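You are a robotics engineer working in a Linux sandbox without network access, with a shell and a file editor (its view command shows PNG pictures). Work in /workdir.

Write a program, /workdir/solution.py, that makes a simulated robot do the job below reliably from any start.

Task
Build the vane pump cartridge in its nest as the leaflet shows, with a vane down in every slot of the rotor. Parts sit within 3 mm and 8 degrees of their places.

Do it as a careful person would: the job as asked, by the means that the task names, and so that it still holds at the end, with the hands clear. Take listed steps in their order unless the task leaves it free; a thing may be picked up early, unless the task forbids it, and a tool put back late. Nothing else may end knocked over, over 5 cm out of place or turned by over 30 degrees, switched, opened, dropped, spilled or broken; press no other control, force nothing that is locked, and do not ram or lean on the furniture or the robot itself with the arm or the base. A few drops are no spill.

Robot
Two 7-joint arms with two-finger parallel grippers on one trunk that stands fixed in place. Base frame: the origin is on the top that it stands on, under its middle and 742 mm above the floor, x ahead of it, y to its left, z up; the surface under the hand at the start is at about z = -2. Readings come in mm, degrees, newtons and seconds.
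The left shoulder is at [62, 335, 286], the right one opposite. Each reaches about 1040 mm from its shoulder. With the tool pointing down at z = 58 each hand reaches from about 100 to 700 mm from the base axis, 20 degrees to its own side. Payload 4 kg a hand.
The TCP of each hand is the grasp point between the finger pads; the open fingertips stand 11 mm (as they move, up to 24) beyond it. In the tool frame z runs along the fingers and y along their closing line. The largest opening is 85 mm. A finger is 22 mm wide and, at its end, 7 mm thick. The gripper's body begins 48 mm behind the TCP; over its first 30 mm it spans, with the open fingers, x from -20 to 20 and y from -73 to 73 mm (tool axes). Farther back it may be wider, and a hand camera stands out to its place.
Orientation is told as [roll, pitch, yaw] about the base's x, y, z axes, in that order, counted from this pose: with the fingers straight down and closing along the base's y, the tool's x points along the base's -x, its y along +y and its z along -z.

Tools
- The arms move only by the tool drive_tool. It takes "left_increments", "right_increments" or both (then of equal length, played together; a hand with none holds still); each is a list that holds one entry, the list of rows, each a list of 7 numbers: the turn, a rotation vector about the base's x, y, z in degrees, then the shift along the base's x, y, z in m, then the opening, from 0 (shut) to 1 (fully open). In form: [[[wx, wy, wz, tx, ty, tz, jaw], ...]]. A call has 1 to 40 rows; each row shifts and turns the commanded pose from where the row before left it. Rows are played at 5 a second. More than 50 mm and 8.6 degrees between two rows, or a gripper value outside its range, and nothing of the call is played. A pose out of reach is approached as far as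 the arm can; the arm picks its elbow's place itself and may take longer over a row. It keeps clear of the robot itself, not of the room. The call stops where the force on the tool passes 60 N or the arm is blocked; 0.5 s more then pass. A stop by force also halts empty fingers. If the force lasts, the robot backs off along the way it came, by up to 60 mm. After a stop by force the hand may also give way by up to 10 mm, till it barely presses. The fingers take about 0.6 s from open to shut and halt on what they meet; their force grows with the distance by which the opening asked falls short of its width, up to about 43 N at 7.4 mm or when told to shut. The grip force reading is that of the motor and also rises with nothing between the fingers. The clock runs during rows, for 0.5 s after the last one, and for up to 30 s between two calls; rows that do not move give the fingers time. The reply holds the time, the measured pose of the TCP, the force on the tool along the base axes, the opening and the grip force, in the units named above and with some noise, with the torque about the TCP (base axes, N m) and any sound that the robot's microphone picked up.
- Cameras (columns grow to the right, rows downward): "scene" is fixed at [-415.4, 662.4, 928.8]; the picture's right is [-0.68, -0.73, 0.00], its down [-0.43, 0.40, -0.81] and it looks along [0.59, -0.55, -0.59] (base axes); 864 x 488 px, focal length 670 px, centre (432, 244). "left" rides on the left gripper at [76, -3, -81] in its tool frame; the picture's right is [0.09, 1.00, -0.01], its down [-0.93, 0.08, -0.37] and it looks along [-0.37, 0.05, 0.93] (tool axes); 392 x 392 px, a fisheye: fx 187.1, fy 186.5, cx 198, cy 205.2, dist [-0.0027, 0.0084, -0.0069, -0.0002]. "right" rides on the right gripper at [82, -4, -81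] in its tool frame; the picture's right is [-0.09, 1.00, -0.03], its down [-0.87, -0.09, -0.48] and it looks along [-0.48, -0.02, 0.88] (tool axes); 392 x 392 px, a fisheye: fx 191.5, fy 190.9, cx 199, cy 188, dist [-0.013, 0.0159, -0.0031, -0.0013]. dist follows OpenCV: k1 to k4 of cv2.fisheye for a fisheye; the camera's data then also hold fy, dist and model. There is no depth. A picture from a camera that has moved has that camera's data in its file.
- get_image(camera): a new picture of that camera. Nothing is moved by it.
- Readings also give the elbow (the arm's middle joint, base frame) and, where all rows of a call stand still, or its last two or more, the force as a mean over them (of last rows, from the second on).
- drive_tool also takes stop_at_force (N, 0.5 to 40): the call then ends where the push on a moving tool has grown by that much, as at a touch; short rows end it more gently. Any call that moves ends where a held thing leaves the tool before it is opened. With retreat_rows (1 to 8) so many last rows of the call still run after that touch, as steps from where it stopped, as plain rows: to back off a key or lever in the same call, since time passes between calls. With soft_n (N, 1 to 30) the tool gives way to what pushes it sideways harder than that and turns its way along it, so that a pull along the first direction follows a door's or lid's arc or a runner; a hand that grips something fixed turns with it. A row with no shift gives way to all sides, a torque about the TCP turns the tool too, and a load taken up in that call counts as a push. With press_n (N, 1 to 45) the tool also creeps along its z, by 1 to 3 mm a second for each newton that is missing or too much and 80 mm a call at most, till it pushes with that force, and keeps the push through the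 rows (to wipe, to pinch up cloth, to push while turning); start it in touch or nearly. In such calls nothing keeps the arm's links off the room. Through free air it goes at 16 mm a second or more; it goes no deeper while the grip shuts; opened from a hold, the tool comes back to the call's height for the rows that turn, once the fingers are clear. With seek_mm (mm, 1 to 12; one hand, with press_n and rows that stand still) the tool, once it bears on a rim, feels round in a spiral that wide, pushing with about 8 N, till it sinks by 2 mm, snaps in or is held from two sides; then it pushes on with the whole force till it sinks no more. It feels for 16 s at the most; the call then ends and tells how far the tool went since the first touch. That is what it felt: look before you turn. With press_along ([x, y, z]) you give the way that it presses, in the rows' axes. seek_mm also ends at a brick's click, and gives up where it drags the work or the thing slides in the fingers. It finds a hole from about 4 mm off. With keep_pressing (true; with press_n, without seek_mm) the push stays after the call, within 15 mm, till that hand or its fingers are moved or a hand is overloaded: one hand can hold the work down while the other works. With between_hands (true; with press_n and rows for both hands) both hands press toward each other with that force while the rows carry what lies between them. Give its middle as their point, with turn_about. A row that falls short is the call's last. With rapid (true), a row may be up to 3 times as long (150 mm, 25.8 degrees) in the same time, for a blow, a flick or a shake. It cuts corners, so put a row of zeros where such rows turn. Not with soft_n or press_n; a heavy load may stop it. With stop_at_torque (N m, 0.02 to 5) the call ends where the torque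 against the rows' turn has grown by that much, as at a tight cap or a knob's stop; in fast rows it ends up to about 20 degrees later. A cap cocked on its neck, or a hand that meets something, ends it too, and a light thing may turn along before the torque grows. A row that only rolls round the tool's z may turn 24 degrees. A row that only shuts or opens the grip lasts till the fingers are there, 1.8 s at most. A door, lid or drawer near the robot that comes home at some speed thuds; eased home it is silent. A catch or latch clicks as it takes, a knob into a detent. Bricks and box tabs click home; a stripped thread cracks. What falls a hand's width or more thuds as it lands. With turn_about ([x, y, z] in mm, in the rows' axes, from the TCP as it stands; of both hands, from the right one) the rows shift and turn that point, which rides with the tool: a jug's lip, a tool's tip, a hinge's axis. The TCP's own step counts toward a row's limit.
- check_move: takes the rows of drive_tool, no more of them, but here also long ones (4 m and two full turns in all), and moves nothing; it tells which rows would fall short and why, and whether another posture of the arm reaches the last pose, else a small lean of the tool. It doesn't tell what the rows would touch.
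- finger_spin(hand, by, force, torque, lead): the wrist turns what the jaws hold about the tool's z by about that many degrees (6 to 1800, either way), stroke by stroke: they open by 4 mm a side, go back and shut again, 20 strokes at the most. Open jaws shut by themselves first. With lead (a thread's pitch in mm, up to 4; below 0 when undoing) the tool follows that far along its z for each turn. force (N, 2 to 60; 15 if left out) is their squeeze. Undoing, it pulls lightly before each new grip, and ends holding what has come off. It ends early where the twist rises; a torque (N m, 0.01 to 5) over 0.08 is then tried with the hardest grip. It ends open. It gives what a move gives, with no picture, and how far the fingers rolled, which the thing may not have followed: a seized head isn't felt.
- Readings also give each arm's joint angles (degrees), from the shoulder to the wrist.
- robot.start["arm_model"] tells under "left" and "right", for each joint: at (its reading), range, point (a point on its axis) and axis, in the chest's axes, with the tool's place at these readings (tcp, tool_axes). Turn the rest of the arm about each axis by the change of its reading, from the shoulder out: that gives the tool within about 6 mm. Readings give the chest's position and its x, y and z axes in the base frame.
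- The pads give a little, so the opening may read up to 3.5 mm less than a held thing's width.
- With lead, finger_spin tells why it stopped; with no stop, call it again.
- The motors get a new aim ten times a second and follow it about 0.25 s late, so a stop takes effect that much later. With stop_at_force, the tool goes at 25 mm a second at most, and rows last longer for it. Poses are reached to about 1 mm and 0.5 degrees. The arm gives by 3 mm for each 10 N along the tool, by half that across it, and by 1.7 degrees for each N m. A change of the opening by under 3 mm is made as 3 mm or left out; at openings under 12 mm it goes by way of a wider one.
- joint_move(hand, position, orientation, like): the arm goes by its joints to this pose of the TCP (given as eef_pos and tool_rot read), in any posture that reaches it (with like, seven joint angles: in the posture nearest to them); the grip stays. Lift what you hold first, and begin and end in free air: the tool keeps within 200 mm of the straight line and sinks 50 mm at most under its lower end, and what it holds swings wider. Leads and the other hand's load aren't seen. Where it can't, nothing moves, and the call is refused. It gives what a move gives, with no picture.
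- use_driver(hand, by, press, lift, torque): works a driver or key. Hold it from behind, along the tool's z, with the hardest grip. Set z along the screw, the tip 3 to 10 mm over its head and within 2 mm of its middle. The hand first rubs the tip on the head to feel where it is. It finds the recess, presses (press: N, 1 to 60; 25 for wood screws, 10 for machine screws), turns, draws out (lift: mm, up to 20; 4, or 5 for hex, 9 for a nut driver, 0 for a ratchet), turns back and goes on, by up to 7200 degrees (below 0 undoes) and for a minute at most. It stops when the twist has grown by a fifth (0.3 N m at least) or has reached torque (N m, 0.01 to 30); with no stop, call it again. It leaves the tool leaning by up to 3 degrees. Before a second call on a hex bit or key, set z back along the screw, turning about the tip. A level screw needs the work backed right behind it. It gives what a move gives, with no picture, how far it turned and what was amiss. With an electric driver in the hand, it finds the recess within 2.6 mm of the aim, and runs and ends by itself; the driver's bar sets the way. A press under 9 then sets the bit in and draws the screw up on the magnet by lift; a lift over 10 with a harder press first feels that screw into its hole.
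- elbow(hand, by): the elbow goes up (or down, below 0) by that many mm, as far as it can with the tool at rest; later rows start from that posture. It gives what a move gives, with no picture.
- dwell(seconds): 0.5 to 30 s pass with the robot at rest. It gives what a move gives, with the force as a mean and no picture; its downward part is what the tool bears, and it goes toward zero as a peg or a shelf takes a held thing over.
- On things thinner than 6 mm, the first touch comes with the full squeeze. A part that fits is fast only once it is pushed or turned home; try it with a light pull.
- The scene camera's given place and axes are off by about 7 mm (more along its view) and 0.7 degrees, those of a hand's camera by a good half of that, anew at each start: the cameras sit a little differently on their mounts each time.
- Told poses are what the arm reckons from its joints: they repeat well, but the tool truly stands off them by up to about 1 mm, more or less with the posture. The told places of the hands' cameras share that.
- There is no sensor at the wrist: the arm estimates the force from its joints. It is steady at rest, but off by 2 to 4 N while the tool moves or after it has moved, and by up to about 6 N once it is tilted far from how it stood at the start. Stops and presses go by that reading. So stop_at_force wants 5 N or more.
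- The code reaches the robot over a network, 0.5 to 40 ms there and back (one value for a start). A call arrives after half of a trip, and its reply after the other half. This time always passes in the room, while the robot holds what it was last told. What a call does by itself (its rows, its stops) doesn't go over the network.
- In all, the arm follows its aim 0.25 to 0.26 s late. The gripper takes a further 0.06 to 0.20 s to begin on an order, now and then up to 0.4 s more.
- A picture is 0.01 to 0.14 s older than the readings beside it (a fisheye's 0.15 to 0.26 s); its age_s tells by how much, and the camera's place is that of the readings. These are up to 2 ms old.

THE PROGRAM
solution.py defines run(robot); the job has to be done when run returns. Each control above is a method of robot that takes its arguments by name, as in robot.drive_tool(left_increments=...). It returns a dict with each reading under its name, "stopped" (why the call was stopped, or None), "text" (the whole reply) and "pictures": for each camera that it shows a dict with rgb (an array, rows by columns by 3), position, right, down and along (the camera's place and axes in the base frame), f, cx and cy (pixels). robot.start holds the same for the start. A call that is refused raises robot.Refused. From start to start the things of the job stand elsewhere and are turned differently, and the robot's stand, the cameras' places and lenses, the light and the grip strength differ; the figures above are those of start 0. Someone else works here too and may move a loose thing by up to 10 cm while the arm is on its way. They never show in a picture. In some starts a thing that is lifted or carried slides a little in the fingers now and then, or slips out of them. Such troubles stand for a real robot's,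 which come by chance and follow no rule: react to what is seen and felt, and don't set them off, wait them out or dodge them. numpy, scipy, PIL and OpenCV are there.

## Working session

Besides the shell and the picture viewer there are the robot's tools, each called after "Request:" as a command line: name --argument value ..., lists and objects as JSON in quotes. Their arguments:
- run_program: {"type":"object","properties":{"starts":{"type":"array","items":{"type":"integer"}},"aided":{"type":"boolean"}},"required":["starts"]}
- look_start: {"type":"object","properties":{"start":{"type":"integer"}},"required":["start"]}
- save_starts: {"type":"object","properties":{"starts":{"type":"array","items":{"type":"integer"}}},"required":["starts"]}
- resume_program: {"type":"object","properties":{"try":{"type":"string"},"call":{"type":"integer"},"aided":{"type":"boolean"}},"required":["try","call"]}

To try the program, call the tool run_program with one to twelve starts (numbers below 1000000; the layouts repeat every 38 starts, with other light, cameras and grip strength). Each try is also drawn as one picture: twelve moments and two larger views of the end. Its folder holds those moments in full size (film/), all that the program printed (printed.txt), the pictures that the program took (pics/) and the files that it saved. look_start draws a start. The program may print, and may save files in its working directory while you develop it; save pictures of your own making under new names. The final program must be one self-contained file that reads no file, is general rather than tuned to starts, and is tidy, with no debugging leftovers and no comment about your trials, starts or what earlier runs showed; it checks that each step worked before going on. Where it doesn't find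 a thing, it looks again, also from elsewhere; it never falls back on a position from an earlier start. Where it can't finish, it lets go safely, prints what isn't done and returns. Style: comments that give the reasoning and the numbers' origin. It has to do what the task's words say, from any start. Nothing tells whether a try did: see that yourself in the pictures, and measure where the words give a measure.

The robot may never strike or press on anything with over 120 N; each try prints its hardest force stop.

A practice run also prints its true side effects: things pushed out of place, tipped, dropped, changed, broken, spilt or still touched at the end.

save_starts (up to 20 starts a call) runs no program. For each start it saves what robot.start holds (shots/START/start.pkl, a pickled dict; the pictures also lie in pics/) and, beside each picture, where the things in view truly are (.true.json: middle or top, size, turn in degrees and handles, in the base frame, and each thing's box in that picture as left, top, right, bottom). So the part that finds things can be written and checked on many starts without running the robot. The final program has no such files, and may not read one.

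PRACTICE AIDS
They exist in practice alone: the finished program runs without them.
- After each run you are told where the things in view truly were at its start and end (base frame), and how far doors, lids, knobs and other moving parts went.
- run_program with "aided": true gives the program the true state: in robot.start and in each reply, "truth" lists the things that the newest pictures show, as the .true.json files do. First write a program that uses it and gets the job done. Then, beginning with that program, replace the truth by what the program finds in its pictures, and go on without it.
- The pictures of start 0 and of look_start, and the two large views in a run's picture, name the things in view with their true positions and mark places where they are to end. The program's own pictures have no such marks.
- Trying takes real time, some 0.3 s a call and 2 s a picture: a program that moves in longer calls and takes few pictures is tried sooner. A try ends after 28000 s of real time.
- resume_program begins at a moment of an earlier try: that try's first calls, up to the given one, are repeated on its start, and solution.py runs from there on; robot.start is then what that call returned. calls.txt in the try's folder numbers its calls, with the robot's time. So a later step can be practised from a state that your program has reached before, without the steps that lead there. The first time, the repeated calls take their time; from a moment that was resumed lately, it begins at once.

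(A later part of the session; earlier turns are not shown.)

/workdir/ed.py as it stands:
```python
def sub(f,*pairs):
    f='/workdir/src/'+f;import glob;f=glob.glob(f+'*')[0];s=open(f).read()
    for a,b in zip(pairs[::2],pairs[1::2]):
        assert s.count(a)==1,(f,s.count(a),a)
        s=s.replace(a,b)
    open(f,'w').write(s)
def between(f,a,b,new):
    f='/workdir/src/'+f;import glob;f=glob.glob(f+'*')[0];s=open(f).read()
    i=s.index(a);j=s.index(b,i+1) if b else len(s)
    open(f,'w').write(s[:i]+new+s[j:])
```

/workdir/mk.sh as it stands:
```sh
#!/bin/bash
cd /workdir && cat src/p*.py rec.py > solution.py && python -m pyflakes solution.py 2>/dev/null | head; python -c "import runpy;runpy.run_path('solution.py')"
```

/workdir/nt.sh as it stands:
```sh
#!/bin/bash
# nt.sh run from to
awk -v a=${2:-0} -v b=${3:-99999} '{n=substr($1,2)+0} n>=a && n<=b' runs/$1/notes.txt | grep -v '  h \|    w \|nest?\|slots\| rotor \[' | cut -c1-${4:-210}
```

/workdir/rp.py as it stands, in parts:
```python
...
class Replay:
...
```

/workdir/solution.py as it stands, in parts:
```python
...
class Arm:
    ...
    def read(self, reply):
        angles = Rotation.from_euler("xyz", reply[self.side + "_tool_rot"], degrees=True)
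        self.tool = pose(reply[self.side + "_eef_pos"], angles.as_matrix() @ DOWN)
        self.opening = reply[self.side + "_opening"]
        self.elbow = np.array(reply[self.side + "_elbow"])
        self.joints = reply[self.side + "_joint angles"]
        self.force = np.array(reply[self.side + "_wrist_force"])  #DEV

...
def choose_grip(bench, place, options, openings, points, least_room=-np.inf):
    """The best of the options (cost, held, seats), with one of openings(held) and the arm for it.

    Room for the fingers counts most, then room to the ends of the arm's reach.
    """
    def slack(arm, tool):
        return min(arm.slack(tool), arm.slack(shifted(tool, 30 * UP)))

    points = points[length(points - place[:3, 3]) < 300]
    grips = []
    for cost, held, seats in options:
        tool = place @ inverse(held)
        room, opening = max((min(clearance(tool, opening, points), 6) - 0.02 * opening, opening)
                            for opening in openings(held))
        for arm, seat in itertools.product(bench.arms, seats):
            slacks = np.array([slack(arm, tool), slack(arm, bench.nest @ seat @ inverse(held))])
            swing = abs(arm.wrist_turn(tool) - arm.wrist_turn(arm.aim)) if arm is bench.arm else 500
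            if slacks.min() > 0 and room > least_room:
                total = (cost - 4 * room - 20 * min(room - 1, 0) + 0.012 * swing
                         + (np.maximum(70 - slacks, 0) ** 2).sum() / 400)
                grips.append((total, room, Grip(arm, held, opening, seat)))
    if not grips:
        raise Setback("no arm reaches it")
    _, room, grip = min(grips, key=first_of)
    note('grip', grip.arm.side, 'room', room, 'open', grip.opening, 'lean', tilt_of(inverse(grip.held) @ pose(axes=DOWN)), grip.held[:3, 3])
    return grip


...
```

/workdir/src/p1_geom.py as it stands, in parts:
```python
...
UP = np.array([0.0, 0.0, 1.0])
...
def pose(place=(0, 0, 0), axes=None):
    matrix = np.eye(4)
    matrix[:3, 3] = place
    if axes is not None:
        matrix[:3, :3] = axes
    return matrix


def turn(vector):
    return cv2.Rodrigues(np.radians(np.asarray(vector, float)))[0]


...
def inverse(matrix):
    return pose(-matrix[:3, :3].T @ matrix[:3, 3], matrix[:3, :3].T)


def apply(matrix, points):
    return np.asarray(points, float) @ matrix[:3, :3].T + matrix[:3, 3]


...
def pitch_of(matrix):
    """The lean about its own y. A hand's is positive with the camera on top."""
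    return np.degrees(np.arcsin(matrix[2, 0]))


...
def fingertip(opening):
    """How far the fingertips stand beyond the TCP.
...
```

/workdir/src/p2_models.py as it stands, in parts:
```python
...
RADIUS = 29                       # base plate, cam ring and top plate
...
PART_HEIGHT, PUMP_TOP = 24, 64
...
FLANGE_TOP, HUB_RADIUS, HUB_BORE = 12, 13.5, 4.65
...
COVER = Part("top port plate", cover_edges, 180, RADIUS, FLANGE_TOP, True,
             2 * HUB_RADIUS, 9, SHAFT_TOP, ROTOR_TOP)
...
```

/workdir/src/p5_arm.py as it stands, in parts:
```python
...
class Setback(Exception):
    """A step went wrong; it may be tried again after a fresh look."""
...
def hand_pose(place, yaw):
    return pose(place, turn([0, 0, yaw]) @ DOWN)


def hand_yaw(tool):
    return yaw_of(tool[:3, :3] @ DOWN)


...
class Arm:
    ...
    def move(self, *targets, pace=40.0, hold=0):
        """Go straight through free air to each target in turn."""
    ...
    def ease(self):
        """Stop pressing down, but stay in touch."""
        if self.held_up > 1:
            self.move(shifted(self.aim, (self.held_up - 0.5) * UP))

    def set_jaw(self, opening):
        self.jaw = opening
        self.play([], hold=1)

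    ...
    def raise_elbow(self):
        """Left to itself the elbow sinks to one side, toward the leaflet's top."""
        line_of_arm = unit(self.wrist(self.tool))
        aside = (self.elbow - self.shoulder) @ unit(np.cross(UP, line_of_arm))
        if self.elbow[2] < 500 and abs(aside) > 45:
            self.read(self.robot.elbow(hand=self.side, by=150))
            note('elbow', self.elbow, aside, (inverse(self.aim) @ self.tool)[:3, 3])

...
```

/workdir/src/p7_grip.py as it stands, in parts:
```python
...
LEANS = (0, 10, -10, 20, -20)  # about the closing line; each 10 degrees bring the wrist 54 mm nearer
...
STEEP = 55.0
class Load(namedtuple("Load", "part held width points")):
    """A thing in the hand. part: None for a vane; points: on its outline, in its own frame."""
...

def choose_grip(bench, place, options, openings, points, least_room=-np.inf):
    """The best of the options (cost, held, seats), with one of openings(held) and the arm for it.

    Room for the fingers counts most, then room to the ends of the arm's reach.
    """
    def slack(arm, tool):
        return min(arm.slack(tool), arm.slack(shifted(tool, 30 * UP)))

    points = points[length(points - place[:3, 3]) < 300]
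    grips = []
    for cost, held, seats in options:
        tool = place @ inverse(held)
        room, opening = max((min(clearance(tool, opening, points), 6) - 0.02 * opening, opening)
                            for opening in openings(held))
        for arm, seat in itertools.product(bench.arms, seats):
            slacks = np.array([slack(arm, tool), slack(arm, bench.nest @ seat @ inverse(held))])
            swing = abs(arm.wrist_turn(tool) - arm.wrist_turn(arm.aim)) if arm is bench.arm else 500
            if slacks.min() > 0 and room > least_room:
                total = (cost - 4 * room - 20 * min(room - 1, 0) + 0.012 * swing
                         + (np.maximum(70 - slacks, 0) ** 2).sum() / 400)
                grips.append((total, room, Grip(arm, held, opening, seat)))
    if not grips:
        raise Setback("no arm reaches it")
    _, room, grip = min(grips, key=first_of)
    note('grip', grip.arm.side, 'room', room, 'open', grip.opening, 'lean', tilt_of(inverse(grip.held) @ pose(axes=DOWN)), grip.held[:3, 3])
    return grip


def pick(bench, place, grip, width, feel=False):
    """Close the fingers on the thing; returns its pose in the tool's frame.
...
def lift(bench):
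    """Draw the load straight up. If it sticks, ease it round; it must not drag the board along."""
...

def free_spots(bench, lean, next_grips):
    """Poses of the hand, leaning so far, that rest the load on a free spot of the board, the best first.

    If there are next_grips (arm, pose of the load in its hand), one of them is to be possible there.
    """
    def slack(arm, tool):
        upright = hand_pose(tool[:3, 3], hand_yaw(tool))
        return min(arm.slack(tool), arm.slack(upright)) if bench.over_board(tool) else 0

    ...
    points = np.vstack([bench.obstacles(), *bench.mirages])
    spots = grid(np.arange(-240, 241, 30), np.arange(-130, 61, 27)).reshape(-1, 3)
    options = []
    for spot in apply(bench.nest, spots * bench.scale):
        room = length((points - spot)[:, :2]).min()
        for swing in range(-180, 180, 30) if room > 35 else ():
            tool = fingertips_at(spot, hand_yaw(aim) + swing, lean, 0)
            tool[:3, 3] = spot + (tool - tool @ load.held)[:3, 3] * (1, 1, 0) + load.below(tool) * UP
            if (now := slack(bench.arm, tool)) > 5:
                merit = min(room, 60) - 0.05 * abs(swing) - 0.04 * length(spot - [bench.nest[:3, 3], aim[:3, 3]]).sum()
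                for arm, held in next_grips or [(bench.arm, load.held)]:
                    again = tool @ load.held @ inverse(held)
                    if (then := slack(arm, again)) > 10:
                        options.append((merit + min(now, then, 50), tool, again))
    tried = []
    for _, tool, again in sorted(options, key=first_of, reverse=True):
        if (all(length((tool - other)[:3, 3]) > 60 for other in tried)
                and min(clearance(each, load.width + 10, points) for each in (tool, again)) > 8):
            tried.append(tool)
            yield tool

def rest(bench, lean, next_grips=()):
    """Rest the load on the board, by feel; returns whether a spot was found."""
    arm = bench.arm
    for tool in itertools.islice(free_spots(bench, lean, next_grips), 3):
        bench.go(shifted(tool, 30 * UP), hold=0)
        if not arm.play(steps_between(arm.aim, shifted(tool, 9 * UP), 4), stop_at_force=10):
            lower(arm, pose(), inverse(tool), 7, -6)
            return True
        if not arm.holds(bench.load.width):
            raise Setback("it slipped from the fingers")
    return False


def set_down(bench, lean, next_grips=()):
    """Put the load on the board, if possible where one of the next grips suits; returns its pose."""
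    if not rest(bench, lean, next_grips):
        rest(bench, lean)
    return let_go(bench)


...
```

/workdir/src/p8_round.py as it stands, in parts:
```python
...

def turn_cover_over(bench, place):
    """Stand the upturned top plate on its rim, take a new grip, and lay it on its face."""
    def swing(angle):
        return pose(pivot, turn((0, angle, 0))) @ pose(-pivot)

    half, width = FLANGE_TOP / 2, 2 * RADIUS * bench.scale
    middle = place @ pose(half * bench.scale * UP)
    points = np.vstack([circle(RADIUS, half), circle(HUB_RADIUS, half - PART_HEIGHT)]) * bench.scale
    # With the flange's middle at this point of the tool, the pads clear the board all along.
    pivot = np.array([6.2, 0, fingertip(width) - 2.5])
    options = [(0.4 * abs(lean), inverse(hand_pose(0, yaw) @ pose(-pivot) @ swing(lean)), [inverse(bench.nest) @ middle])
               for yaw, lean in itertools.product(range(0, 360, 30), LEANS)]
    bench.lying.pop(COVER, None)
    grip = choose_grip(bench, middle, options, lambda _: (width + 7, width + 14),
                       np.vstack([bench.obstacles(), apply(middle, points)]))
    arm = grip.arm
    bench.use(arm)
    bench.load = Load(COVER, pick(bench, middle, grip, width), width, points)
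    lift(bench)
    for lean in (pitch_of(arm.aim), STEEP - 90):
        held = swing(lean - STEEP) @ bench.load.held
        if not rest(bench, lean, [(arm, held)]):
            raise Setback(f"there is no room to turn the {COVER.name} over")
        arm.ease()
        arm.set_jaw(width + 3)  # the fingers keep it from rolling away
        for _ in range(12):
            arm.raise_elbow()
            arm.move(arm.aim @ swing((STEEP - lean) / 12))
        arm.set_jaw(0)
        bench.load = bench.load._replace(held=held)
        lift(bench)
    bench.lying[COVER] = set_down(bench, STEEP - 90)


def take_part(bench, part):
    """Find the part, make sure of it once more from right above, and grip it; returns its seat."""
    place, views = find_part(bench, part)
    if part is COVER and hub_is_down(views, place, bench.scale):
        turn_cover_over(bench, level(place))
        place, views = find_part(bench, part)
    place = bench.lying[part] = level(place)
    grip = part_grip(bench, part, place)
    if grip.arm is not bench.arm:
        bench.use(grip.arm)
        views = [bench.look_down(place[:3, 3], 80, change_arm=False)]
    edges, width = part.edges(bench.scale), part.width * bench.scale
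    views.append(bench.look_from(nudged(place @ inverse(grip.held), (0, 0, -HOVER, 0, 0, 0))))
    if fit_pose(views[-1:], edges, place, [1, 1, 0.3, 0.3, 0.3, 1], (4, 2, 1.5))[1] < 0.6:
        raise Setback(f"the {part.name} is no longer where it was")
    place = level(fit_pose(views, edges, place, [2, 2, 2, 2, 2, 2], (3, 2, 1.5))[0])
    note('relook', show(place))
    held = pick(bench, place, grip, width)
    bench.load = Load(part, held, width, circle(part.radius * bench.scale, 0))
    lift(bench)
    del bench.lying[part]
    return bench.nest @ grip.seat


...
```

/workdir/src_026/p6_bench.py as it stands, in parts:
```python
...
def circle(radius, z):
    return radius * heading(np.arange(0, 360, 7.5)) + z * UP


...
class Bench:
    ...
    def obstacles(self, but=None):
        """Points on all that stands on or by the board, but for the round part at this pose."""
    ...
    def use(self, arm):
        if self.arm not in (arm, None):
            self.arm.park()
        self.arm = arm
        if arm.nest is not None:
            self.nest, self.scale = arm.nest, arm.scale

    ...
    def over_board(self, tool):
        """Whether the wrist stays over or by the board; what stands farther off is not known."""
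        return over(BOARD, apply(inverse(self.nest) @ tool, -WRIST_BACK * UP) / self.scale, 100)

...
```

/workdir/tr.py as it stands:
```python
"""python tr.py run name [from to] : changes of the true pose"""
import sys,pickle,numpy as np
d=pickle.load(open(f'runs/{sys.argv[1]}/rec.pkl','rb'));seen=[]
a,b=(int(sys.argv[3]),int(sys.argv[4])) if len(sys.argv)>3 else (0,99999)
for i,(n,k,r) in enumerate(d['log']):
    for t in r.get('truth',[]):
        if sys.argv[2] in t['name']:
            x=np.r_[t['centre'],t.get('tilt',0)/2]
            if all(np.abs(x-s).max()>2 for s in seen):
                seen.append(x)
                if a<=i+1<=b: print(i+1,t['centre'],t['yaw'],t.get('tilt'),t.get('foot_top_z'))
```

```bash
cd /workdir && cat hook.py rp.py rec.py; cat e7.py e12.py; ls runs | tail -20
```

```text
"""python hook.py 024 : replay, and store the arguments of vane_at / note_vanes in keep.pkl"""
import sys,glob,pickle,numpy as np
from rp import *
for f in sorted(x[:-8] for x in glob.glob(f'runs/{sys.argv[1]}*/rec.pkl')):
    g={};exec(compile(open(f+'/solution.py').read(),'sol','exec'),g)
    R=g['_REC']=Replay(f);g['note']=lambda *a:None;out=[]
    vi=g['View'].__init__
    def vinit(s,picture,arm=None,vi=vi): vi(s,picture,arm);s.pic=picture
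    g['View'].__init__=vinit
    conv=lambda x:dict(isview=1,rgb=x.pic['rgb'],focal=x.focal,centre=x.centre,dist=x.dist,told=x.told,opening=x.opening,told_mount=x.arm.told_mount,mount=x.arm.mount,side=x.arm.side)
    def wrap(name):
        fn=g[name]
        def w(bench,views,*a):
            tr=[t for n,_,r in R.log[-3*len(views):] if n=='get_image' for t in r.get('truth',[])]
            out.append(dict(tag=name,call=len(R.log),views=[conv(v) for v in views],nest=bench.nest,scale=bench.scale,truth=tr,run=f[5:].replace('_start','/'),
                 guess=(a[0].merit,a[0].size[2],a[0].place) if name=='vane_at' else None,known=[v.place for v in bench.vanes]))
            return fn(bench,views,*a)
        g[name]=w
    wrap('vane_at');wrap('note_vanes')
    try: g['_run'](R)
    except BaseException as e: print(f,repr(e))
    print(f,len(R.log),len(R.all),len(out))
    pickle.dump(out,open(f+'/keep.pkl','wb'))
"""replay helpers: run a solution file against a recorded try"""
import pickle,numpy as np,glob,sys
class Diverged(BaseException): pass
class Replay:
    class Refused(Exception): pass
    def __init__(s,folder,strict=False):
        d=pickle.load(open(folder+'/rec.pkl','rb'));s.start=d['start'];s.all=d['log'];s.log=[];s.strict=strict
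    def __getattr__(s,name):
        def call(**kw):
            if len(s.log)>=len(s.all): raise Diverged('end')
            n,k,r=s.all[len(s.log)]
            if n!=name: raise Diverged(f'call {len(s.log)} {n} vs {name}')
            s.log.append((n,k,r))
            if 'refused' in r: raise s.Refused(r['refused'])
            return r
        return call
def pics(folder):
    d=pickle.load(open(folder+'/rec.pkl','rb'))
    return [(i+1,k['camera'],r['pictures'][k['camera']]) for i,(n,k,r) in enumerate(d['log']) if n=='get_image']

# ---- dev recorder
import pickle as _pk, traceback as _tb, time as _tm, resource as _rs
_run = run
class _Rec:
    def __init__(s, robot):
        s._r = robot; s.start = robot.start; s.Refused = robot.Refused; s.log = []
    def __getattr__(s, name):
        f = getattr(s._r, name)
        def call(**kw):
            try:
                r = f(**kw)
            except s.Refused as e:
                s.log.append((name, kw, {'refused': str(e)})); raise
            s.log.append((name, kw, r)); return r
        return call
def note(*a):
    with open('notes.txt', 'a') as f:
        f.write('[%d] ' % len(_REC.log) + ' '.join(str(np.round(x, 2)) if isinstance(x, (np.ndarray, float, np.floating)) else str(x) for x in a) + '\n')
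def run(robot):
    global _REC
    _REC = _Rec(robot); np.set_printoptions(suppress=True, linewidth=200)
    try:
        _run(_REC)
    except Exception:
        note(_tb.format_exc()); print('EXC', _tb.format_exc()[-600:])
    finally:
        _pk.dump(dict(start=robot.start, log=_REC.log), open('rec.pkl', 'wb'))
        open('notes.txt', 'a').write('cpu %.0f mem %d\n' % (_tm.process_time(), _rs.getrusage(_rs.RUSAGE_SELF).ru_maxrss // 1024))
def show(T): return np.r_[T[:3,3],turn_vector(T[:3,:3])]
def keep(tag,**kw): pass

# ---- dev: let things slip on purpose
_DROP = dict(vanes=3, parts=0, pv=0.3, pp=0.6)
_pass_over = Bench.pass_over
_move = Arm.move
def _po(bench, target, hold):
    if not hasattr(bench, 'rng'): bench.rng = np.random.default_rng(int(bench.robot.start['pictures']['left']['f'] * 1000))
    load = bench.load
    kind = load and ('parts' if load.part else 'vanes')
    if load and _DROP[kind] > 0 and length((target - bench.arm.aim)[:2, 3]) > 40 and bench.rng.random() < _DROP['p' + kind[0]] and (load.part or load.width < 4) and (not _DROP.get('early') or over(((177,-40),(90,60)),apply(inverse(bench.nest),bench.arm.aim[:3,3])/bench.scale)):
        _DROP[kind] -= 1
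        def mv(arm, *path, **kw):
            Arm.move = _move
            k = bench.rng.integers(1, 5) if _DROP.get("early") else bench.rng.integers(2, len(path) + 1)
            if _DROP.get('late'):
                d = bench.rng.uniform(12, 45)
                k = max(1, 1 + int(np.argmin([abs(length((p - target)[:2, 3]) - d) for p in path])))
            leg = ([arm.aim] + list(path) + [path[-1]] * 3)[:k + 3]
            if _DROP.get('late'): leg = leg[:k + 1] + [leg[k]] * 3
            rows = [[*turn_vector(b[:3, :3] @ a[:3, :3].T), *(b[:3, 3] - a[:3, 3]) / 1000, ((load.width + 14) / 85 if i >= k - 1 else 0)] for i, (a, b) in enumerate(zip(leg, leg[1:]))]
            arm.read(bench.robot.drive_tool(**{arm.side + '_increments': [np.array(rows).tolist()]}))
            arm.aim = arm.tool; arm.jaw = load.width + 14
            if load.part: arm.move(shifted(arm.aim, 30 * UP))
            raise Setback('TEST DROP')
        Arm.move = mv
    _pass_over(bench, target, hold)
Bench.pass_over = _po

_DROP.update(vanes=0, parts=14, pp=0.8, late=True)
STEPS = [s for s in STEPS if 'vane' not in s[0]]
_fp = find_part
def find_part(bench, part):
    try: return _fp(bench, part)
    except Setback:
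        bench.nf = getattr(bench, 'nf', 0) + 1
        if bench.nf > 1: raise RuntimeError('lost')
        raise
026_start205
026_start208
026_start220
027_start266
027_start269
028_start267
028_start272
028_start273
028_start275
028_start277
028_start278
028_start279
029_start304
029_start306
029_start307
029_start308
029_start309
029_start312
030_start308
031_start308
```

```bash
cd /workdir && cat > t_tc.py <<'E'
import sys,numpy as np,itertools
from rp import *
np.set_printoptions(suppress=True,precision=1,linewidth=200)
f='runs/031_start308'
g={};exec(compile(open(f+'/solution.py').read(),'sol','exec'),g)
R=g['_REC']=Replay(f);R.all=R.all[:44];g['note']=lambda *a:None
B=[];init=g['Bench'].__init__
def ini(s,r): B.append(s);init(s,r)
g['Bench'].__init__=ini
fs=g['free_spots']
def spy(bench,lean,ng):
    for sv in (0,1):
        bench.surveys=sv
        l=list(fs(bench,lean,ng));print(len(R.log),'lean',lean,'surveys',sv,len(l),[a.side for a in bench.arms],bench.arm.side)
        for a in bench.arms:
          if ng:
            l=list(fs(bench,lean,[(a,ng[0][1])]));print('   next',a.side,len(l))
            old=bench.arm;bench.arm=a
            l=list(fs(bench,lean,[(a,ng[0][1])]));print('   both',a.side,len(l))
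            bench.arm=old
    bench.surveys=0
    return fs(bench,lean,ng)
g['free_spots']=spy
try: g['_run'](R)
except Diverged as e: print(e)
print(B[0].nest)
E
python t_tc.py
```

```text
17 lean 2.573893211389054e-19 surveys 0 2 ['left', 'right'] right
   next left 4
   both left 5
   next right 2
   both right 2
17 lean 2.573893211389054e-19 surveys 1 2 ['left', 'right'] right
   next left 4
   both left 5
   next right 2
   both right 2
43 lean -35.0 surveys 0 0 ['left', 'right'] right
   next left 0
   both left 3
   next right 0
   both right 0
43 lean -35.0 surveys 1 2 ['left', 'right'] right
   next left 0
   both left 3
   next right 2
   both right 2
Setback: there is no room to turn the top port plate over.
44 lean 54.999999999999936 surveys 0 2 ['left', 'right'] right
44 lean 54.999999999999936 surveys 1 2 ['left', 'right'] right
end
[[  0.    1.    0.  317.6]
 [ -1.    0.    0.  -12.2]
 [  0.    0.    1.    9.5]
 [  0.    0.    0.    1. ]]
```

```bash
cd /workdir && echo "_S['surveys']=1" > e13.py && python rs.py 029_start308 136 e13.py
```

```text
step 10 arm right lost None load True []
```

Request:
resume_program --try "029_start308" --call 136 --aided true

```text
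start 308: the program ran to its end; ended at 337 s after 127 calls; force stops 0; side effects: none; picture: runs/032_start308/film.png
truly, at the start (base frame, mm): slotted rotor middle [363.0, 224.0, 21.0], turned -75.0 degrees; cam ring middle [407.0, 59.0, 21.0], turned -113.0 degrees; pump vane middle [236.0, -125.0, 21.0], turned 1.0 degrees; pump vane middle [237.0, -171.0, 21.0], turned -179.0 degrees; pump vane middle [237.0, -216.0, 21.0], turned -179.0 degrees; pump vane middle [214.0, -258.0, 21.0], turned 178.0 degrees; top port plate middle [411.0, 139.0, 21.0], turned -25.0 degrees; vane cartridge leaflet middle [585.0, 134.0, 130.0], turned -89.0 degrees; cartridge base plate middle [316.0, -12.0, 38.0], turned -89.0 degrees; blue works t-shirt middle [693.0, -232.0, 36.0], its own corners (two of the hem, then the upper outer ends) [[638.0, -353.0, -1.0], [670.0, -277.0, -1.0], [760.0, -251.0, -2.0], [565.0, -301.0, -2.0]], the middle of its top edge [714.0, -113.0, -1.0], 14% lying open; vane cartridge kit board middle [271.0, -13.0, 8.0], turned -89.0 degrees
truly, at the end (base frame, mm): 
truly, parts that move: cylinder spares box left side turns from 90 (shut) to 0 (open) degrees: 0 at the start, 0 to 0 on the way, 0 at the end; cylinder spares box left front ear turns from 90 (shut) to 0 (open) degrees: -0 at the start, -0 to -0 on the way, -0 at the end
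The cartridge is built.
```

```bash
cd /workdir && ./nt.sh 032_start308 0 400 | cut -c1-200; python tr.py 032_start308 'top port plate' | cut -c1-200; ls runs/032_start308
```

```text
[5] spot [[(0.23, [376, 57])]]
[5] measured top port plate [317.44 -12.65  38.69  -1.01   1.13  89.95] 0.76
[7] spot [[]]
[9] spot [[(0.25, [376, 58])]]
[13] spot [[(0.16, [377, 55])]]
[13] measured top port plate [376.04  57.17  22.92  -0.73   0.82  14.8 ] 0.82
[13] grip right room 4.54 open 72.94 lean 0.0 [ 6.2  -0.   16.65]
[16] picked 58.4 58.94 [ 0.15 -0.    0.16] [-2.3  0.9  0.9]
[31] elbow [268.9 -85.2 557. ] -167.76 [-0.07  0.07 -0.02]
[37] elbow [ 340.9 -124.1  520.8] -125.97 [-0.05  0.5  -0.05]
[40] elbow [ 366.9 -131.   494. ] -79.45 [0.29 0.21 0.04]
[44] elbow [ 366.  -127.1  491.9] -65.4 [-0.2   0.07 -0.29]
[69] elbow [ 223.1 -155.9  632.9] 259.1 [0.06 0.03 0.12]
[94] elbow [ 344.  -115.   509.9] -78.37 [ 0.38 -0.1   0.59]
[102] spot [[(0.39, [322, 109])]]
[102] measured top port plate [322.41 109.42  10.14  -0.12   0.43  18.03] 0.97
[102] grip right room 5.17 open 41.44 lean 0.0 [ 0.    0.   38.98]
[104] relook [322.57 109.49  10.24   0.     0.    17.98]
[107] picked 28.4 27.44 [ 0.28 -0.12 -0.08] [-2.3  0.6  0.6]
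[119] pressed [0.29 0.23 0.79] [-2.5 -0.9 -0.3]
[125] seated? top port plate [ 0.04  0.46  0.91  0.07 -0.61 -0.2 ] 0.95
cpu 5 mem 147
1 [375.0, 57.0, 21.0] -165.0 180 [9.0, 34.0]
17 [375.0, 56.0, 36.0] -165.0 180 [24.0, 48.0]
18 [266.0, 200.0, 50.0] -75.0 180 [38.0, 62.0]
19 [267.0, 200.0, 29.0] -75.0 180 [16.0, 41.0]
21 [266.0, 200.0, 25.0] -75.0 180 [12.0, 37.0]
23 [266.0, 200.0, 21.0] -75.0 180 [9.0, 34.0]
43 [265.0, 199.0, 35.0] -76.0 180 [23.0, 47.0]
45 [267.0, 199.0, 95.0] -76.0 172 [78.0, 113.0]
46 [269.0, 195.0, 91.0] -78.0 156 [64.0, 119.0]
47 [274.0, 192.0, 89.0] -83.0 141 [54.0, 124.0]
48 [277.0, 189.0, 89.0] -91.0 125 [48.0, 129.0]
49 [379.0, -231.0, 89.0] 58.0 125 [48.0, 129.0]
50 [379.0, -225.0, 90.0] 46.0 111 [47.0, 132.0]
51 [378.0, -221.0, 91.0] 26.0 97 [49.0, 132.0]
52 [377.0, -219.0, 69.0] 15.0 90 [28.0, 109.0]
53 [376.0, -219.0, 47.0] 15.0 90 [6.0, 88.0]
55 [377.0, -218.0, 43.0] 15.0 90 [3.0, 84.0]
57 [376.0, -219.0, 39.0] 15.0 90 [-1.0, 80.0]
76 [378.0, -220.0, 52.0] 14.0 90 [11.0, 93.0]
77 [377.0, -219.0, 103.0] 2.0 82 [61.0, 146.0]
78 [377.0, -217.0, 101.0] -17.0 66 [59.0, 143.0]
79 [376.0, -215.0, 99.0] -29.0 50 [59.0, 138.0]
80 [374.0, -212.0, 97.0] -36.0 35 [63.0, 130.0]
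81 [328.0, 107.0, 97.0] 23.0 35 [63.0, 130.0]
82 [326.0, 108.0, 96.0] 20.0 21 [70.0, 122.0]
83 [323.0, 109.0, 96.0] 18.0 7 [79.0, 113.0]
84 [321.0, 110.0, 50.0] 18.0 1 [38.0, 63.0]
85 [321.0, 109.0, 29.0] 18.0 1 [17.0, 42.0]
87 [321.0, 109.0, 25.0] 18.0 1 [13.0, 38.0]
89 [322.0, 109.0, 22.0] 18.0 1 [9.0, 34.0]
108 [322.0, 108.0, 35.0] 18.0 0 [23.0, 47.0]
109 [321.0, 78.0, 90.0] 90.0 0 [77.0, 102.0]
110 [317.0, -13.0, 89.0] 90.0 0 [77.0, 102.0]
111 [317.0, -13.0, 81.0] 90.0 0 [69.0, 93.0]
113 [317.0, -13.0, 77.0] 90.0 0 [65.0, 89.0]
115 [317.0, -13.0, 73.0] 90.0 0 [61.0, 86.0]
117 [317.0, -13.0, 70.0] 90.0 0 [58.0, 83.0]
118 [317.0, -13.0, 67.0] 90.0 0 [54.0, 79.0]
119 [317.0, -13.0, 62.0] 90.0 0 [50.0, 74.0]
calls.txt
film
film.png
notes.txt
pics
printed.txt
rec.pkl
solution.py
```

View /workdir/runs/032_start308/film.png

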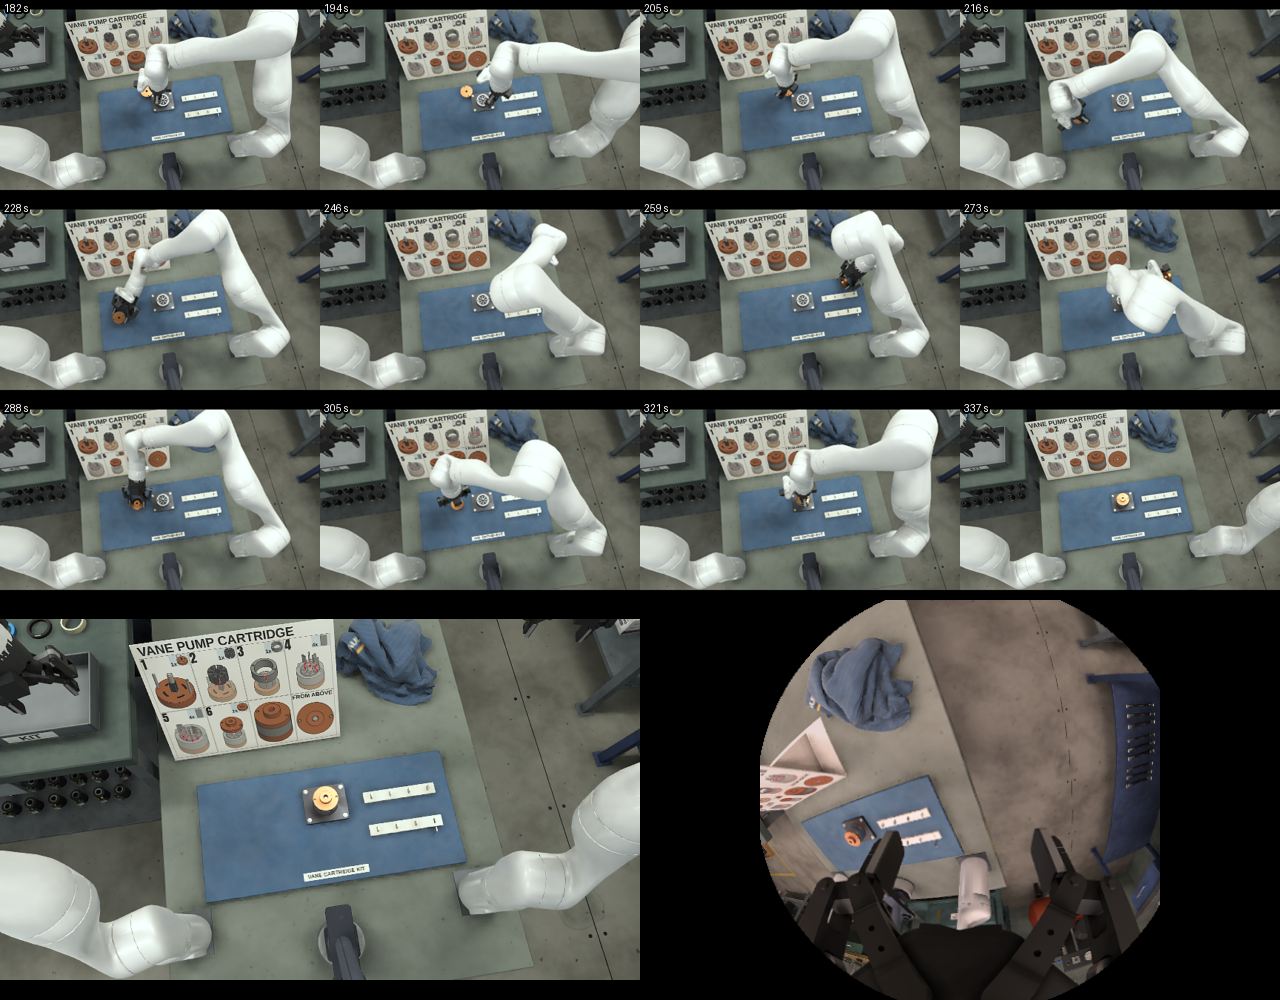

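```bash
cd /workdir && python - <<'E'
from ed import *
sub('p8','''    options = [(0.4 * abs(lean), inverse(hand_pose(0, yaw) @ pose(-pivot) @ swing(lean)), [inverse(bench.nest) @ middle])
''','''    here = [inverse(bench.nest) @ middle]
    options = [(0.4 * abs(lean), inverse(hand_pose(0, yaw) @ pose(-pivot) @ swing(lean)), here)
''')
E
python rs.py 028_start279 726
```

```text
Setback: TEST DROP.
Setback: TEST DROP.
Setback: TEST DROP.
Setback: the right arm was stopped: stopped in row 4 (right hand): the held thing left the tool; the commanded pose is now the measured one.
Setback: the right arm was stopped: stopped in row 14 (right hand): the held thing left the tool; the commanded pose is now the measured one.
Diverged('end')
step 10 arm right lost None load True []
```

Request:
resume_program --try "028_start279" --call 726 --aided true

```text
start 279: the program ran to its end; ended at 1256 s after 287 calls; force stops 0; side effects: none; picture: runs/033_start279/film.png
truly, at the start (base frame, mm): slotted rotor middle [746.0, -175.0, 17.0], turned -89.0 degrees; cam ring middle [567.0, 12.0, 15.0], turned -162.0 degrees; top port plate middle [739.0, -81.0, 17.0], turned 29.0 degrees; vane cartridge leaflet middle [390.0, -140.0, 126.0], turned 97.0 degrees; blue works t-shirt middle [267.0, 233.0, 32.0], its own corners (two of the hem, then the upper outer ends) [[311.0, 357.0, -5.0], [286.0, 279.0, -5.0], [199.0, 245.0, -5.0], [388.0, 312.0, -5.0]], the middle of its top edge [257.0, 112.0, -5.0], 14% lying open
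truly, at the end (base frame, mm): slotted rotor middle [663.0, 47.0, 33.0], turned 6.0 degrees; cam ring middle [663.0, 48.0, 33.0], turned 96.0 degrees; pump vane middle [678.0, 43.0, 33.0], turned 163.0 degrees; top port plate middle [617.0, -76.0, 17.0], turned 82.0 degrees; grey tray middle [437.0, -578.0, 177.0], turned 96.0 degrees; 46 mm guide ring middle [230.0, -518.0, 162.0], turned 96.0 degrees; 42 mm wiper ring middle [238.0, -597.0, 157.0], turned -84.0 degrees; 36 mm rod seal middle [246.0, -677.0, 158.0], turned 96.0 degrees; vane cartridge leaflet middle [390.0, -140.0, 126.0], turned 97.0 degrees; 46 mm guide ring middle [96.0, -530.0, 162.0], turned 109.0 degrees; blue works t-shirt middle [267.0, 233.0, 32.0], its own corners (two of the hem, then the upper outer ends) [[311.0, 357.0, -5.0], [286.0, 279.0, -5.0], [199.0, 245.0, -5.0], [388.0, 312.0, -5.0]], the middle of its top edge [257.0, 112.0, -5.0], 14% lying open
Setback: there is no room to turn the top port plate over.
Setback: there is no room to turn the top port plate over.
Setback: there is no room to turn the top port plate over.
Setback: there is no room to turn the top port plate over.
Setback: there is no room to turn the top port plate over.
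Setback: the left arm was stopped: stopped in row 2 (left hand): the held thing left the tool; the commanded pose is now the measured one.
Setback: there is no room to turn the top port plate over.
Setback: the left arm was stopped: stopped in row 2 (left hand): the held thing left the tool; the commanded pose is now the measured one.
Setback: there is no room to turn the top port plate over.
Setback: there is no room to turn the top port plate over.
Setback: there is no room to turn the top port plate over.
Setback: there is no room to turn the top port plate over.
Not done: the top port plate.
```

```bash
cd /workdir && python - <<'E'
from ed import *
sub('p7','''def choose_grip(bench, place, options, openings, points, least_room=-np.inf):''','''def choose_grip(bench, place, options, openings, points, least_room=-np.inf, arms=None):''',
'''itertools.product(bench.arms, seats):''','''itertools.product(arms or bench.arms, seats):''',
'''def free_spots(bench, lean, next_grips):''','''def free_spots(bench, arm, load, lean, next_grips):''',
'''    def slack(arm, tool):
        upright = hand_pose(tool[:3, 3], hand_yaw(tool))
        return min(arm.slack(tool), arm.slack(upright)) if bench.over_board(tool) else 0

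    aim, load = bench.arm.aim, bench.load
    points = np.vstack([bench.obstacles(), *bench.mirages])
''','''    def slack(either, tool):
        upright = hand_pose(tool[:3, 3], hand_yaw(tool))
        return min(either.slack(tool), either.slack(upright)) if bench.over_board(tool) else 0

    aim, points = arm.aim, np.vstack([bench.obstacles(), *bench.mirages])
''',
'''(now := slack(bench.arm, tool))''','''(now := slack(arm, tool))''',
'''                for arm, held in next_grips or [(bench.arm, load.held)]:''','''                for next_arm, held in next_grips or [(arm, load.held)]:''',
'''(then := slack(arm, again))''','''(then := slack(next_arm, again))''',
'''free_spots(bench, lean, next_grips), 3)''','''free_spots(bench, arm, bench.load, lean, next_grips), 3)''')
between('p8','def turn_cover_over','def take_part','''def turn_cover_over(bench, place):
    """Stand the upturned top plate on its rim, take a new grip, and lay it on its face."""
    def swing(angle):
        return pose(pivot, turn((0, angle, 0))) @ pose(-pivot)

    def held_at(yaw, lean):
        return inverse(hand_pose(0, yaw) @ pose(-pivot) @ swing(lean))

    half, width = FLANGE_TOP / 2, 2 * RADIUS * bench.scale
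    middle = place @ pose(half * bench.scale * UP)
    # With the flange's middle at this point of the tool, the pads clear the board all along.
    pivot = np.array([6.2, 0, fingertip(width) - 2.5])
    points = np.vstack([circle(RADIUS, half), circle(HUB_RADIUS, half - PART_HEIGHT)]) * bench.scale
    load = Load(COVER, held_at(0, STEEP), width, points)
    bench.lying.pop(COVER, None)
    with_room = [arm for arm in bench.arms
                 if list(free_spots(bench, arm, load, STEEP - 90, [(arm, held_at(0, STEEP + 90))]))]
    options = [(0.4 * abs(lean), held_at(yaw, lean), [inverse(bench.nest) @ middle])
               for yaw, lean in itertools.product(range(0, 360, 30), LEANS)]
    grip = choose_grip(bench, middle, options, lambda _: (width + 7, width + 14),
                       np.vstack([bench.obstacles(), apply(middle, points)]), arms=with_room)
    arm = grip.arm
    bench.use(arm)
    bench.load = load._replace(held=pick(bench, middle, grip, width))
    lift(bench)
    for lean in (pitch_of(arm.aim), STEEP - 90):
        held = swing(lean - STEEP) @ bench.load.held
        if not rest(bench, lean, [(arm, held)]):
            raise Setback(f"there is no room to turn the {COVER.name} over")
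        arm.ease()
        arm.set_jaw(width + 3)  # the fingers keep it from rolling away
        for _ in range(12):
            arm.raise_elbow()
            arm.move(arm.aim @ swing((STEEP - lean) / 12))
        arm.set_jaw(0)
        bench.load = load._replace(held=held)
        lift(bench)
    bench.lying[COVER] = set_down(bench, STEEP - 90)


''')
E
cat ed.py; grep -n "def take_part" src/p8_round.py; python fin.py /tmp/x.py; python rs.py 028_start279 726
```

```text
def sub(f,*pairs):
    f='/workdir/src/'+f;import glob;f=glob.glob(f+'*')[0];s=open(f).read()
    for a,b in zip(pairs[::2],pairs[1::2]):
        assert s.count(a)==1,(f,s.count(a),a)
        s=s.replace(a,b)
    open(f,'w').write(s)
def between(f,a,b,new):
    f='/workdir/src/'+f;import glob;f=glob.glob(f+'*')[0];s=open(f).read()
    i=s.index(a);j=s.index(b,i+1) if b else len(s)
    open(f,'w').write(s[:i]+new+s[j:])
103:def take_part(bench, part):
undefined set()
unused set()
2119 lines; longest 119
step 10 arm right lost None load True []
```

Request:
resume_program --try "028_start279" --call 726 --aided true

```text
start 279: the program ran to its end; ended at 975 s after 42 calls; force stops 0; side effects: none; picture: runs/034_start279/film.png
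truly, at the start (base frame, mm): slotted rotor middle [746.0, -175.0, 17.0], turned -89.0 degrees; cam ring middle [567.0, 12.0, 15.0], turned -162.0 degrees; top port plate middle [739.0, -81.0, 17.0], turned 29.0 degrees; vane cartridge leaflet middle [390.0, -140.0, 126.0], turned 97.0 degrees; blue works t-shirt middle [267.0, 233.0, 32.0], its own corners (two of the hem, then the upper outer ends) [[311.0, 357.0, -5.0], [286.0, 279.0, -5.0], [199.0, 245.0, -5.0], [388.0, 312.0, -5.0]], the middle of its top edge [257.0, 112.0, -5.0], 14% lying open
truly, at the end (base frame, mm): slotted rotor middle [664.0, 47.0, 33.0], turned 6.0 degrees; cam ring middle [664.0, 48.0, 33.0], turned 96.0 degrees; top port plate middle [664.0, 48.0, 56.0], turned 96.0 degrees; grey tray middle [437.0, -578.0, 177.0], turned 96.0 degrees; 46 mm guide ring middle [230.0, -518.0, 162.0], turned 96.0 degrees; 42 mm wiper ring middle [238.0, -597.0, 157.0], turned -84.0 degrees; 36 mm rod seal middle [246.0, -677.0, 158.0], turned 96.0 degrees; vane cartridge leaflet middle [390.0, -140.0, 126.0], turned 97.0 degrees; 46 mm guide ring middle [96.0, -530.0, 162.0], turned 109.0 degrees; blue works t-shirt middle [267.0, 233.0, 32.0], its own corners (two of the hem, then the upper outer ends) [[311.0, 357.0, -5.0], [286.0, 279.0, -5.0], [199.0, 245.0, -5.0], [388.0, 312.0, -5.0]], the middle of its top edge [257.0, 112.0, -5.0], 14% lying open
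The cartridge is built.
```

```bash
cd /workdir && ./nt.sh 034_start279 0 400 | cut -c1-200; python tr.py 034_start279 'top port plate' | cut -c1-200 | head -5;  python tr.py 033_start279 'top port plate' | cut -c1-200 | head -8; ./nt.sh 033_start279 0 50 | cut -c1-200
```

```text
[16] spot [[(0.44, [668, -70])]]
[16] measured top port plate [669.18 -70.35   5.92  -0.13   0.41  95.61] 0.97
[16] grip right room 5.19 open 40.49 lean 10.0 [-2.89 -0.   40.17]
[18] relook [669.23 -70.17   5.92   0.     0.    95.56]
[21] picked 27.2 26.49 [-0.07  0.18 -0.84] [0.3 0.2 1.3]
[33] pressed [ 0.19 -0.6   0.6 ] [-4.5 -3.3  8.7]
[40] seated? top port plate [ 0.46 -0.43  0.58  0.35 -0.39  0.07] 0.93
cpu 1 mem 121
1 [663.0, 47.0, 83.0] 96.0 0 [71.0, 95.0]
2 [670.0, -70.0, 46.0] 96.0 0 [34.0, 58.0]
3 [670.0, -70.0, 26.0] 96.0 0 [14.0, 37.0]
5 [670.0, -70.0, 21.0] 96.0 0 [9.0, 33.0]
7 [669.0, -70.0, 17.0] 96.0 0 [6.0, 29.0]
1 [792.0, 36.0, 17.0] 75.0 180 [5.0, 29.0]
29 [791.0, 36.0, 30.0] 75.0 180 [18.0, 42.0]
31 [617.0, -75.0, 47.0] 75.0 180 [35.0, 58.0]
32 [618.0, -75.0, 25.0] 75.0 180 [14.0, 37.0]
34 [618.0, -75.0, 21.0] 75.0 180 [9.0, 33.0]
36 [618.0, -75.0, 18.0] 75.0 180 [6.0, 29.0]
53 [617.0, -75.0, 31.0] 76.0 180 [19.0, 43.0]
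108 [615.0, -75.0, 17.0] 76.0 180 [5.0, 29.0]
[5] spot [[(0.2, [792, 35])]]
[5] measured top port plate [663.46  48.2   34.15   0.8   -1.6  -84.2 ] 0.79
[7] spot [[]]
[9] spot [[(0.21, [799, 35])]]
[13] spot [[(0.23, [792, 36])]]
[13] measured top port plate [ 794.02   37.49   15.21    9.72   -0.62 -103.77] 0.48
[17] spot [[]]
[19] spot [[]]
[21] spot [[(0.27, [793, 35])]]
[25] spot [[(0.21, [791, 35])]]
[25] measured top port plate [792.08  36.1   16.73  -1.21  -1.55  75.37] 0.75
[25] grip left room 4.58 open 70.86 lean 20.0 [ 6.2  -0.   17.11]
[28] picked 56.8 56.86 [ 0.89 -0.27 -0.04] [-0.4  2.8  4.3]
[29] SETBACK there is no room to turn the top port plate over
[45] seated? top port plate [-0.24 -0.92 -6.65 -4.54  1.77 -0.54] 0.39
[49] spot [[(0.19, [616, -74])]]
[49] measured top port plate [ 617.02  -74.58   17.16    0.93    0.71 -104.56] 0.8
[49] grip left room 4.58 open 70.86 lean 10.0 [ 6.2  -0.   17.11]
cpu 16 mem 154
```

```bash
cd /workdir && tail -n +725 runs/033_start279/calls.txt | head -5 | cut -c1-150; python rs.py 033_start279 747
```

```text
725 922.0 s drive_tool
726 925.1 s drive_tool
727 925.8 s drive_tool
728 927.7 s drive_tool
729 927.7 s get_image
Diverged('end')
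step 10 arm left lost None load False []
```

Request:
resume_program --try "033_start279" --call 747 --aided true

```text
start 279: the program ran to its end; ended at 1029 s after 54 calls; force stops 0; side effects: none; picture: runs/035_start279/film.png
truly, at the start (base frame, mm): slotted rotor middle [746.0, -175.0, 17.0], turned -89.0 degrees; cam ring middle [567.0, 12.0, 15.0], turned -162.0 degrees; top port plate middle [739.0, -81.0, 17.0], turned 29.0 degrees; vane cartridge leaflet middle [390.0, -140.0, 126.0], turned 97.0 degrees; blue works t-shirt middle [267.0, 233.0, 32.0], its own corners (two of the hem, then the upper outer ends) [[311.0, 357.0, -5.0], [286.0, 279.0, -5.0], [199.0, 245.0, -5.0], [388.0, 312.0, -5.0]], the middle of its top edge [257.0, 112.0, -5.0], 14% lying open
truly, at the end (base frame, mm): cam ring middle [663.0, 47.0, 33.0], turned 96.0 degrees; top port plate middle [663.0, 47.0, 56.0], turned 96.0 degrees; grey tray middle [437.0, -578.0, 177.0], turned 96.0 degrees; 46 mm guide ring middle [230.0, -518.0, 162.0], turned 96.0 degrees; 42 mm wiper ring middle [238.0, -597.0, 157.0], turned -84.0 degrees; 36 mm rod seal middle [246.0, -677.0, 158.0], turned 96.0 degrees; vane cartridge leaflet middle [390.0, -140.0, 126.0], turned 97.0 degrees; 46 mm guide ring middle [96.0, -530.0, 162.0], turned 109.0 degrees; blue works t-shirt middle [267.0, 233.0, 32.0], its own corners (two of the hem, then the upper outer ends) [[311.0, 357.0, -5.0], [286.0, 279.0, -5.0], [199.0, 245.0, -5.0], [388.0, 312.0, -5.0]], the middle of its top edge [257.0, 112.0, -5.0], 14% lying open
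The cartridge is built.
```

```bash
cd /workdir && ./nt.sh 035_start279 0 400 | cut -c1-200; python tr.py 035_start279 'top port plate' | cut -c1-200 | head -5
```

```text
[4] spot [[]]
[4] measured top port plate [788.99  55.26  13.52  61.55  46.06 134.99] 0.2
[6] spot [[]]
[8] spot [[]]
[10] spot [[]]
[12] spot [[(0.14, [636, 13])]]
[16] spot [[]]
[16] measured top port plate [642.46  17.9   -1.69  28.36 -29.45  23.96] 0.34
[18] spot [[]]
[22] spot [[]]
[24] spot [[]]
[28] spot [[]]
[28] measured top port plate [663.57  47.74  45.26   0.97  -0.03  95.09] 0.95
[28] grip right room 5.19 open 40.49 lean 10.0 [-2.89  0.   40.17]
[30] relook [663.78  47.68  45.16   0.     0.    95.21]
[33] picked 27.2 26.49 [-0.05 -0.38 -0.08] [-0.5 -0.9 -0.7]
[45] pressed [ 0.15 -0.57  0.15] [-4.7 -3.6  8.6]
[52] seated? top port plate [ 0.28 -0.06  0.67  0.56 -0.34  0.18] 0.92
cpu 6 mem 152
1 [664.0, 47.0, 56.0] 95.0 0 [45.0, 68.0]
34 [663.0, 48.0, 70.0] 95.0 0 [58.0, 82.0]
35 [723.0, 59.0, 83.0] 96.0 0 [71.0, 95.0]
36 [663.0, 47.0, 83.0] 96.0 0 [71.0, 95.0]
37 [663.0, 47.0, 75.0] 96.0 0 [63.0, 87.0]
```

```bash
cd /workdir && python - <<'E'
from ed import *
sub('p7','''least_room=-np.inf, arms=None):''','''least_room=-np.inf, shunned=()):''',
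'''itertools.product(arms or bench.arms, seats):''','''itertools.product(bench.arms, seats):''',
'''    Room for the fingers counts most, then room to the ends of the arm's reach.
''','''    Room for the fingers counts most, then room to the ends of the arm's reach.
    A shunned arm is taken only where no other one reaches.
''',
'''                total = (cost - 4 * room - 20 * min(room - 1, 0) + 0.012 * swing
''','''                total = (cost - 4 * room - 20 * min(room - 1, 0) + 0.012 * swing + 1000 * (arm in shunned)
''')
sub('p8','''    with_room = [arm for arm in bench.arms
                 if list(free_spots(bench, arm, load, STEEP - 90, [(arm, held_at(0, STEEP + 90))]))]
''','''    cramped = [arm for arm in bench.arms
               if not list(free_spots(bench, arm, load, STEEP - 90, [(arm, held_at(0, STEEP + 90))]))]
''','arms=with_room','shunned=cramped')
E
python rs.py 028_start279 726 >/dev/null
cat > t_tc.py <<'E'
import sys,numpy as np,itertools
from rp import *
np.set_printoptions(suppress=True,precision=1,linewidth=200)
f='runs/033_start279'
g={};exec(compile(open('solution.py').read(),'sol','exec'),g)
R=g['_REC']=Replay(f);R.all=R.all[:52];g['note']=lambda *a:print(len(R.log),*a) if a[0] in('grip','SETBACK') else None
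try: g['_run'](R)
except Diverged as e: print(e)
E
python t_tc.py
```

```text
25 grip left room 4.582773757507317 open 70.86131212463417 lean 19.999999999999993 [ 6.2 -0.  17.1]
Setback: there is no room to turn the top port plate over.
29 SETBACK there is no room to turn the top port plate over
49 grip left room 4.582773757507317 open 70.86131212463417 lean 10.000000000000012 [ 6.2 -0.  17.1]
end
```

```bash
cd /workdir && cat > t_tc.py <<'E'
import sys,numpy as np,itertools
from rp import *
np.set_printoptions(suppress=True,precision=1,linewidth=200)
f='runs/033_start279'
g={};exec(compile(open('solution.py').read(),'sol','exec'),g)
R=g['_REC']=Replay(f);R.all=R.all[:52];g['note']=lambda *a:print(len(R.log),*a) if a[0] in('grip','SETBACK') else None
cg=g['choose_grip']
def spy(bench,place,options,*a,**k):
    print('shunned',[x.side for x in k.get('shunned',())],bench.surveys,bench.mirages,[v.place[:3,3] for v in bench.vanes],bench.lying.keys())
    for arm in bench.arms: print(arm.side,max(arm.slack(place@g['inverse'](h)) for _,h,_ in options))
    return cg(bench,place,options,*a,**k)
g['choose_grip']=spy
try: g['_run'](R)
except Diverged as e: print(e)
E
python t_tc.py
```

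```text
shunned [] 1 [] [] dict_keys([])
left 54.861972081719045
right 23.253600314036362
25 grip left room 4.582773757507317 open 70.86131212463417 lean 19.999999999999993 [ 6.2 -0.  17.1]
Setback: there is no room to turn the top port plate over.
29 SETBACK there is no room to turn the top port plate over
shunned [] 1 [] [] dict_keys([])
left 136.75301491679542
right 135.18381957550753
49 grip left room 4.582773757507317 open 70.86131212463417 lean 10.000000000000012 [ 6.2 -0.  17.1]
end
```

```bash
cd /workdir && python - <<'E'
from ed import *
sub('p8','''    load = Load(COVER, held_at(0, STEEP), width, points)
''','',
'''    cramped = [arm for arm in bench.arms
               if not list(free_spots(bench, arm, load, STEEP - 90, [(arm, held_at(0, STEEP + 90))]))]
''','''    cramped = [arm for arm in bench.arms for lean, turned in ((0, 0), (STEEP - 90, 90))
               if not list(free_spots(bench, arm, Load(COVER, held_at(0, lean + turned), width, points),
                                      lean, [(arm, held_at(0, STEEP + turned))]))]
''','''load._replace(held=pick(bench, middle, grip, width))''','''Load(COVER, pick(bench, middle, grip, width), width, points)''',
'''bench.load = load._replace(held=held)''','''bench.load = bench.load._replace(held=held)''')
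E
python rs.py 028_start279 726 >/dev/null; python t_tc.py
```

```text
shunned ['left'] 1 [] [] dict_keys([])
left 54.861972081719045
right 23.253600314036362
25 grip right room 4.582773757507317 open 70.86131212463417 lean 19.999999999999993 [ 6.2  0.  17.1]
call 26 drive_tool vs joint_move
```

```bash
cd /workdir && cp -r src src_035 && ./mk.sh && python fin.py /tmp/x.py
```

```text
undefined set()
unused set()
2120 lines; longest 119
```

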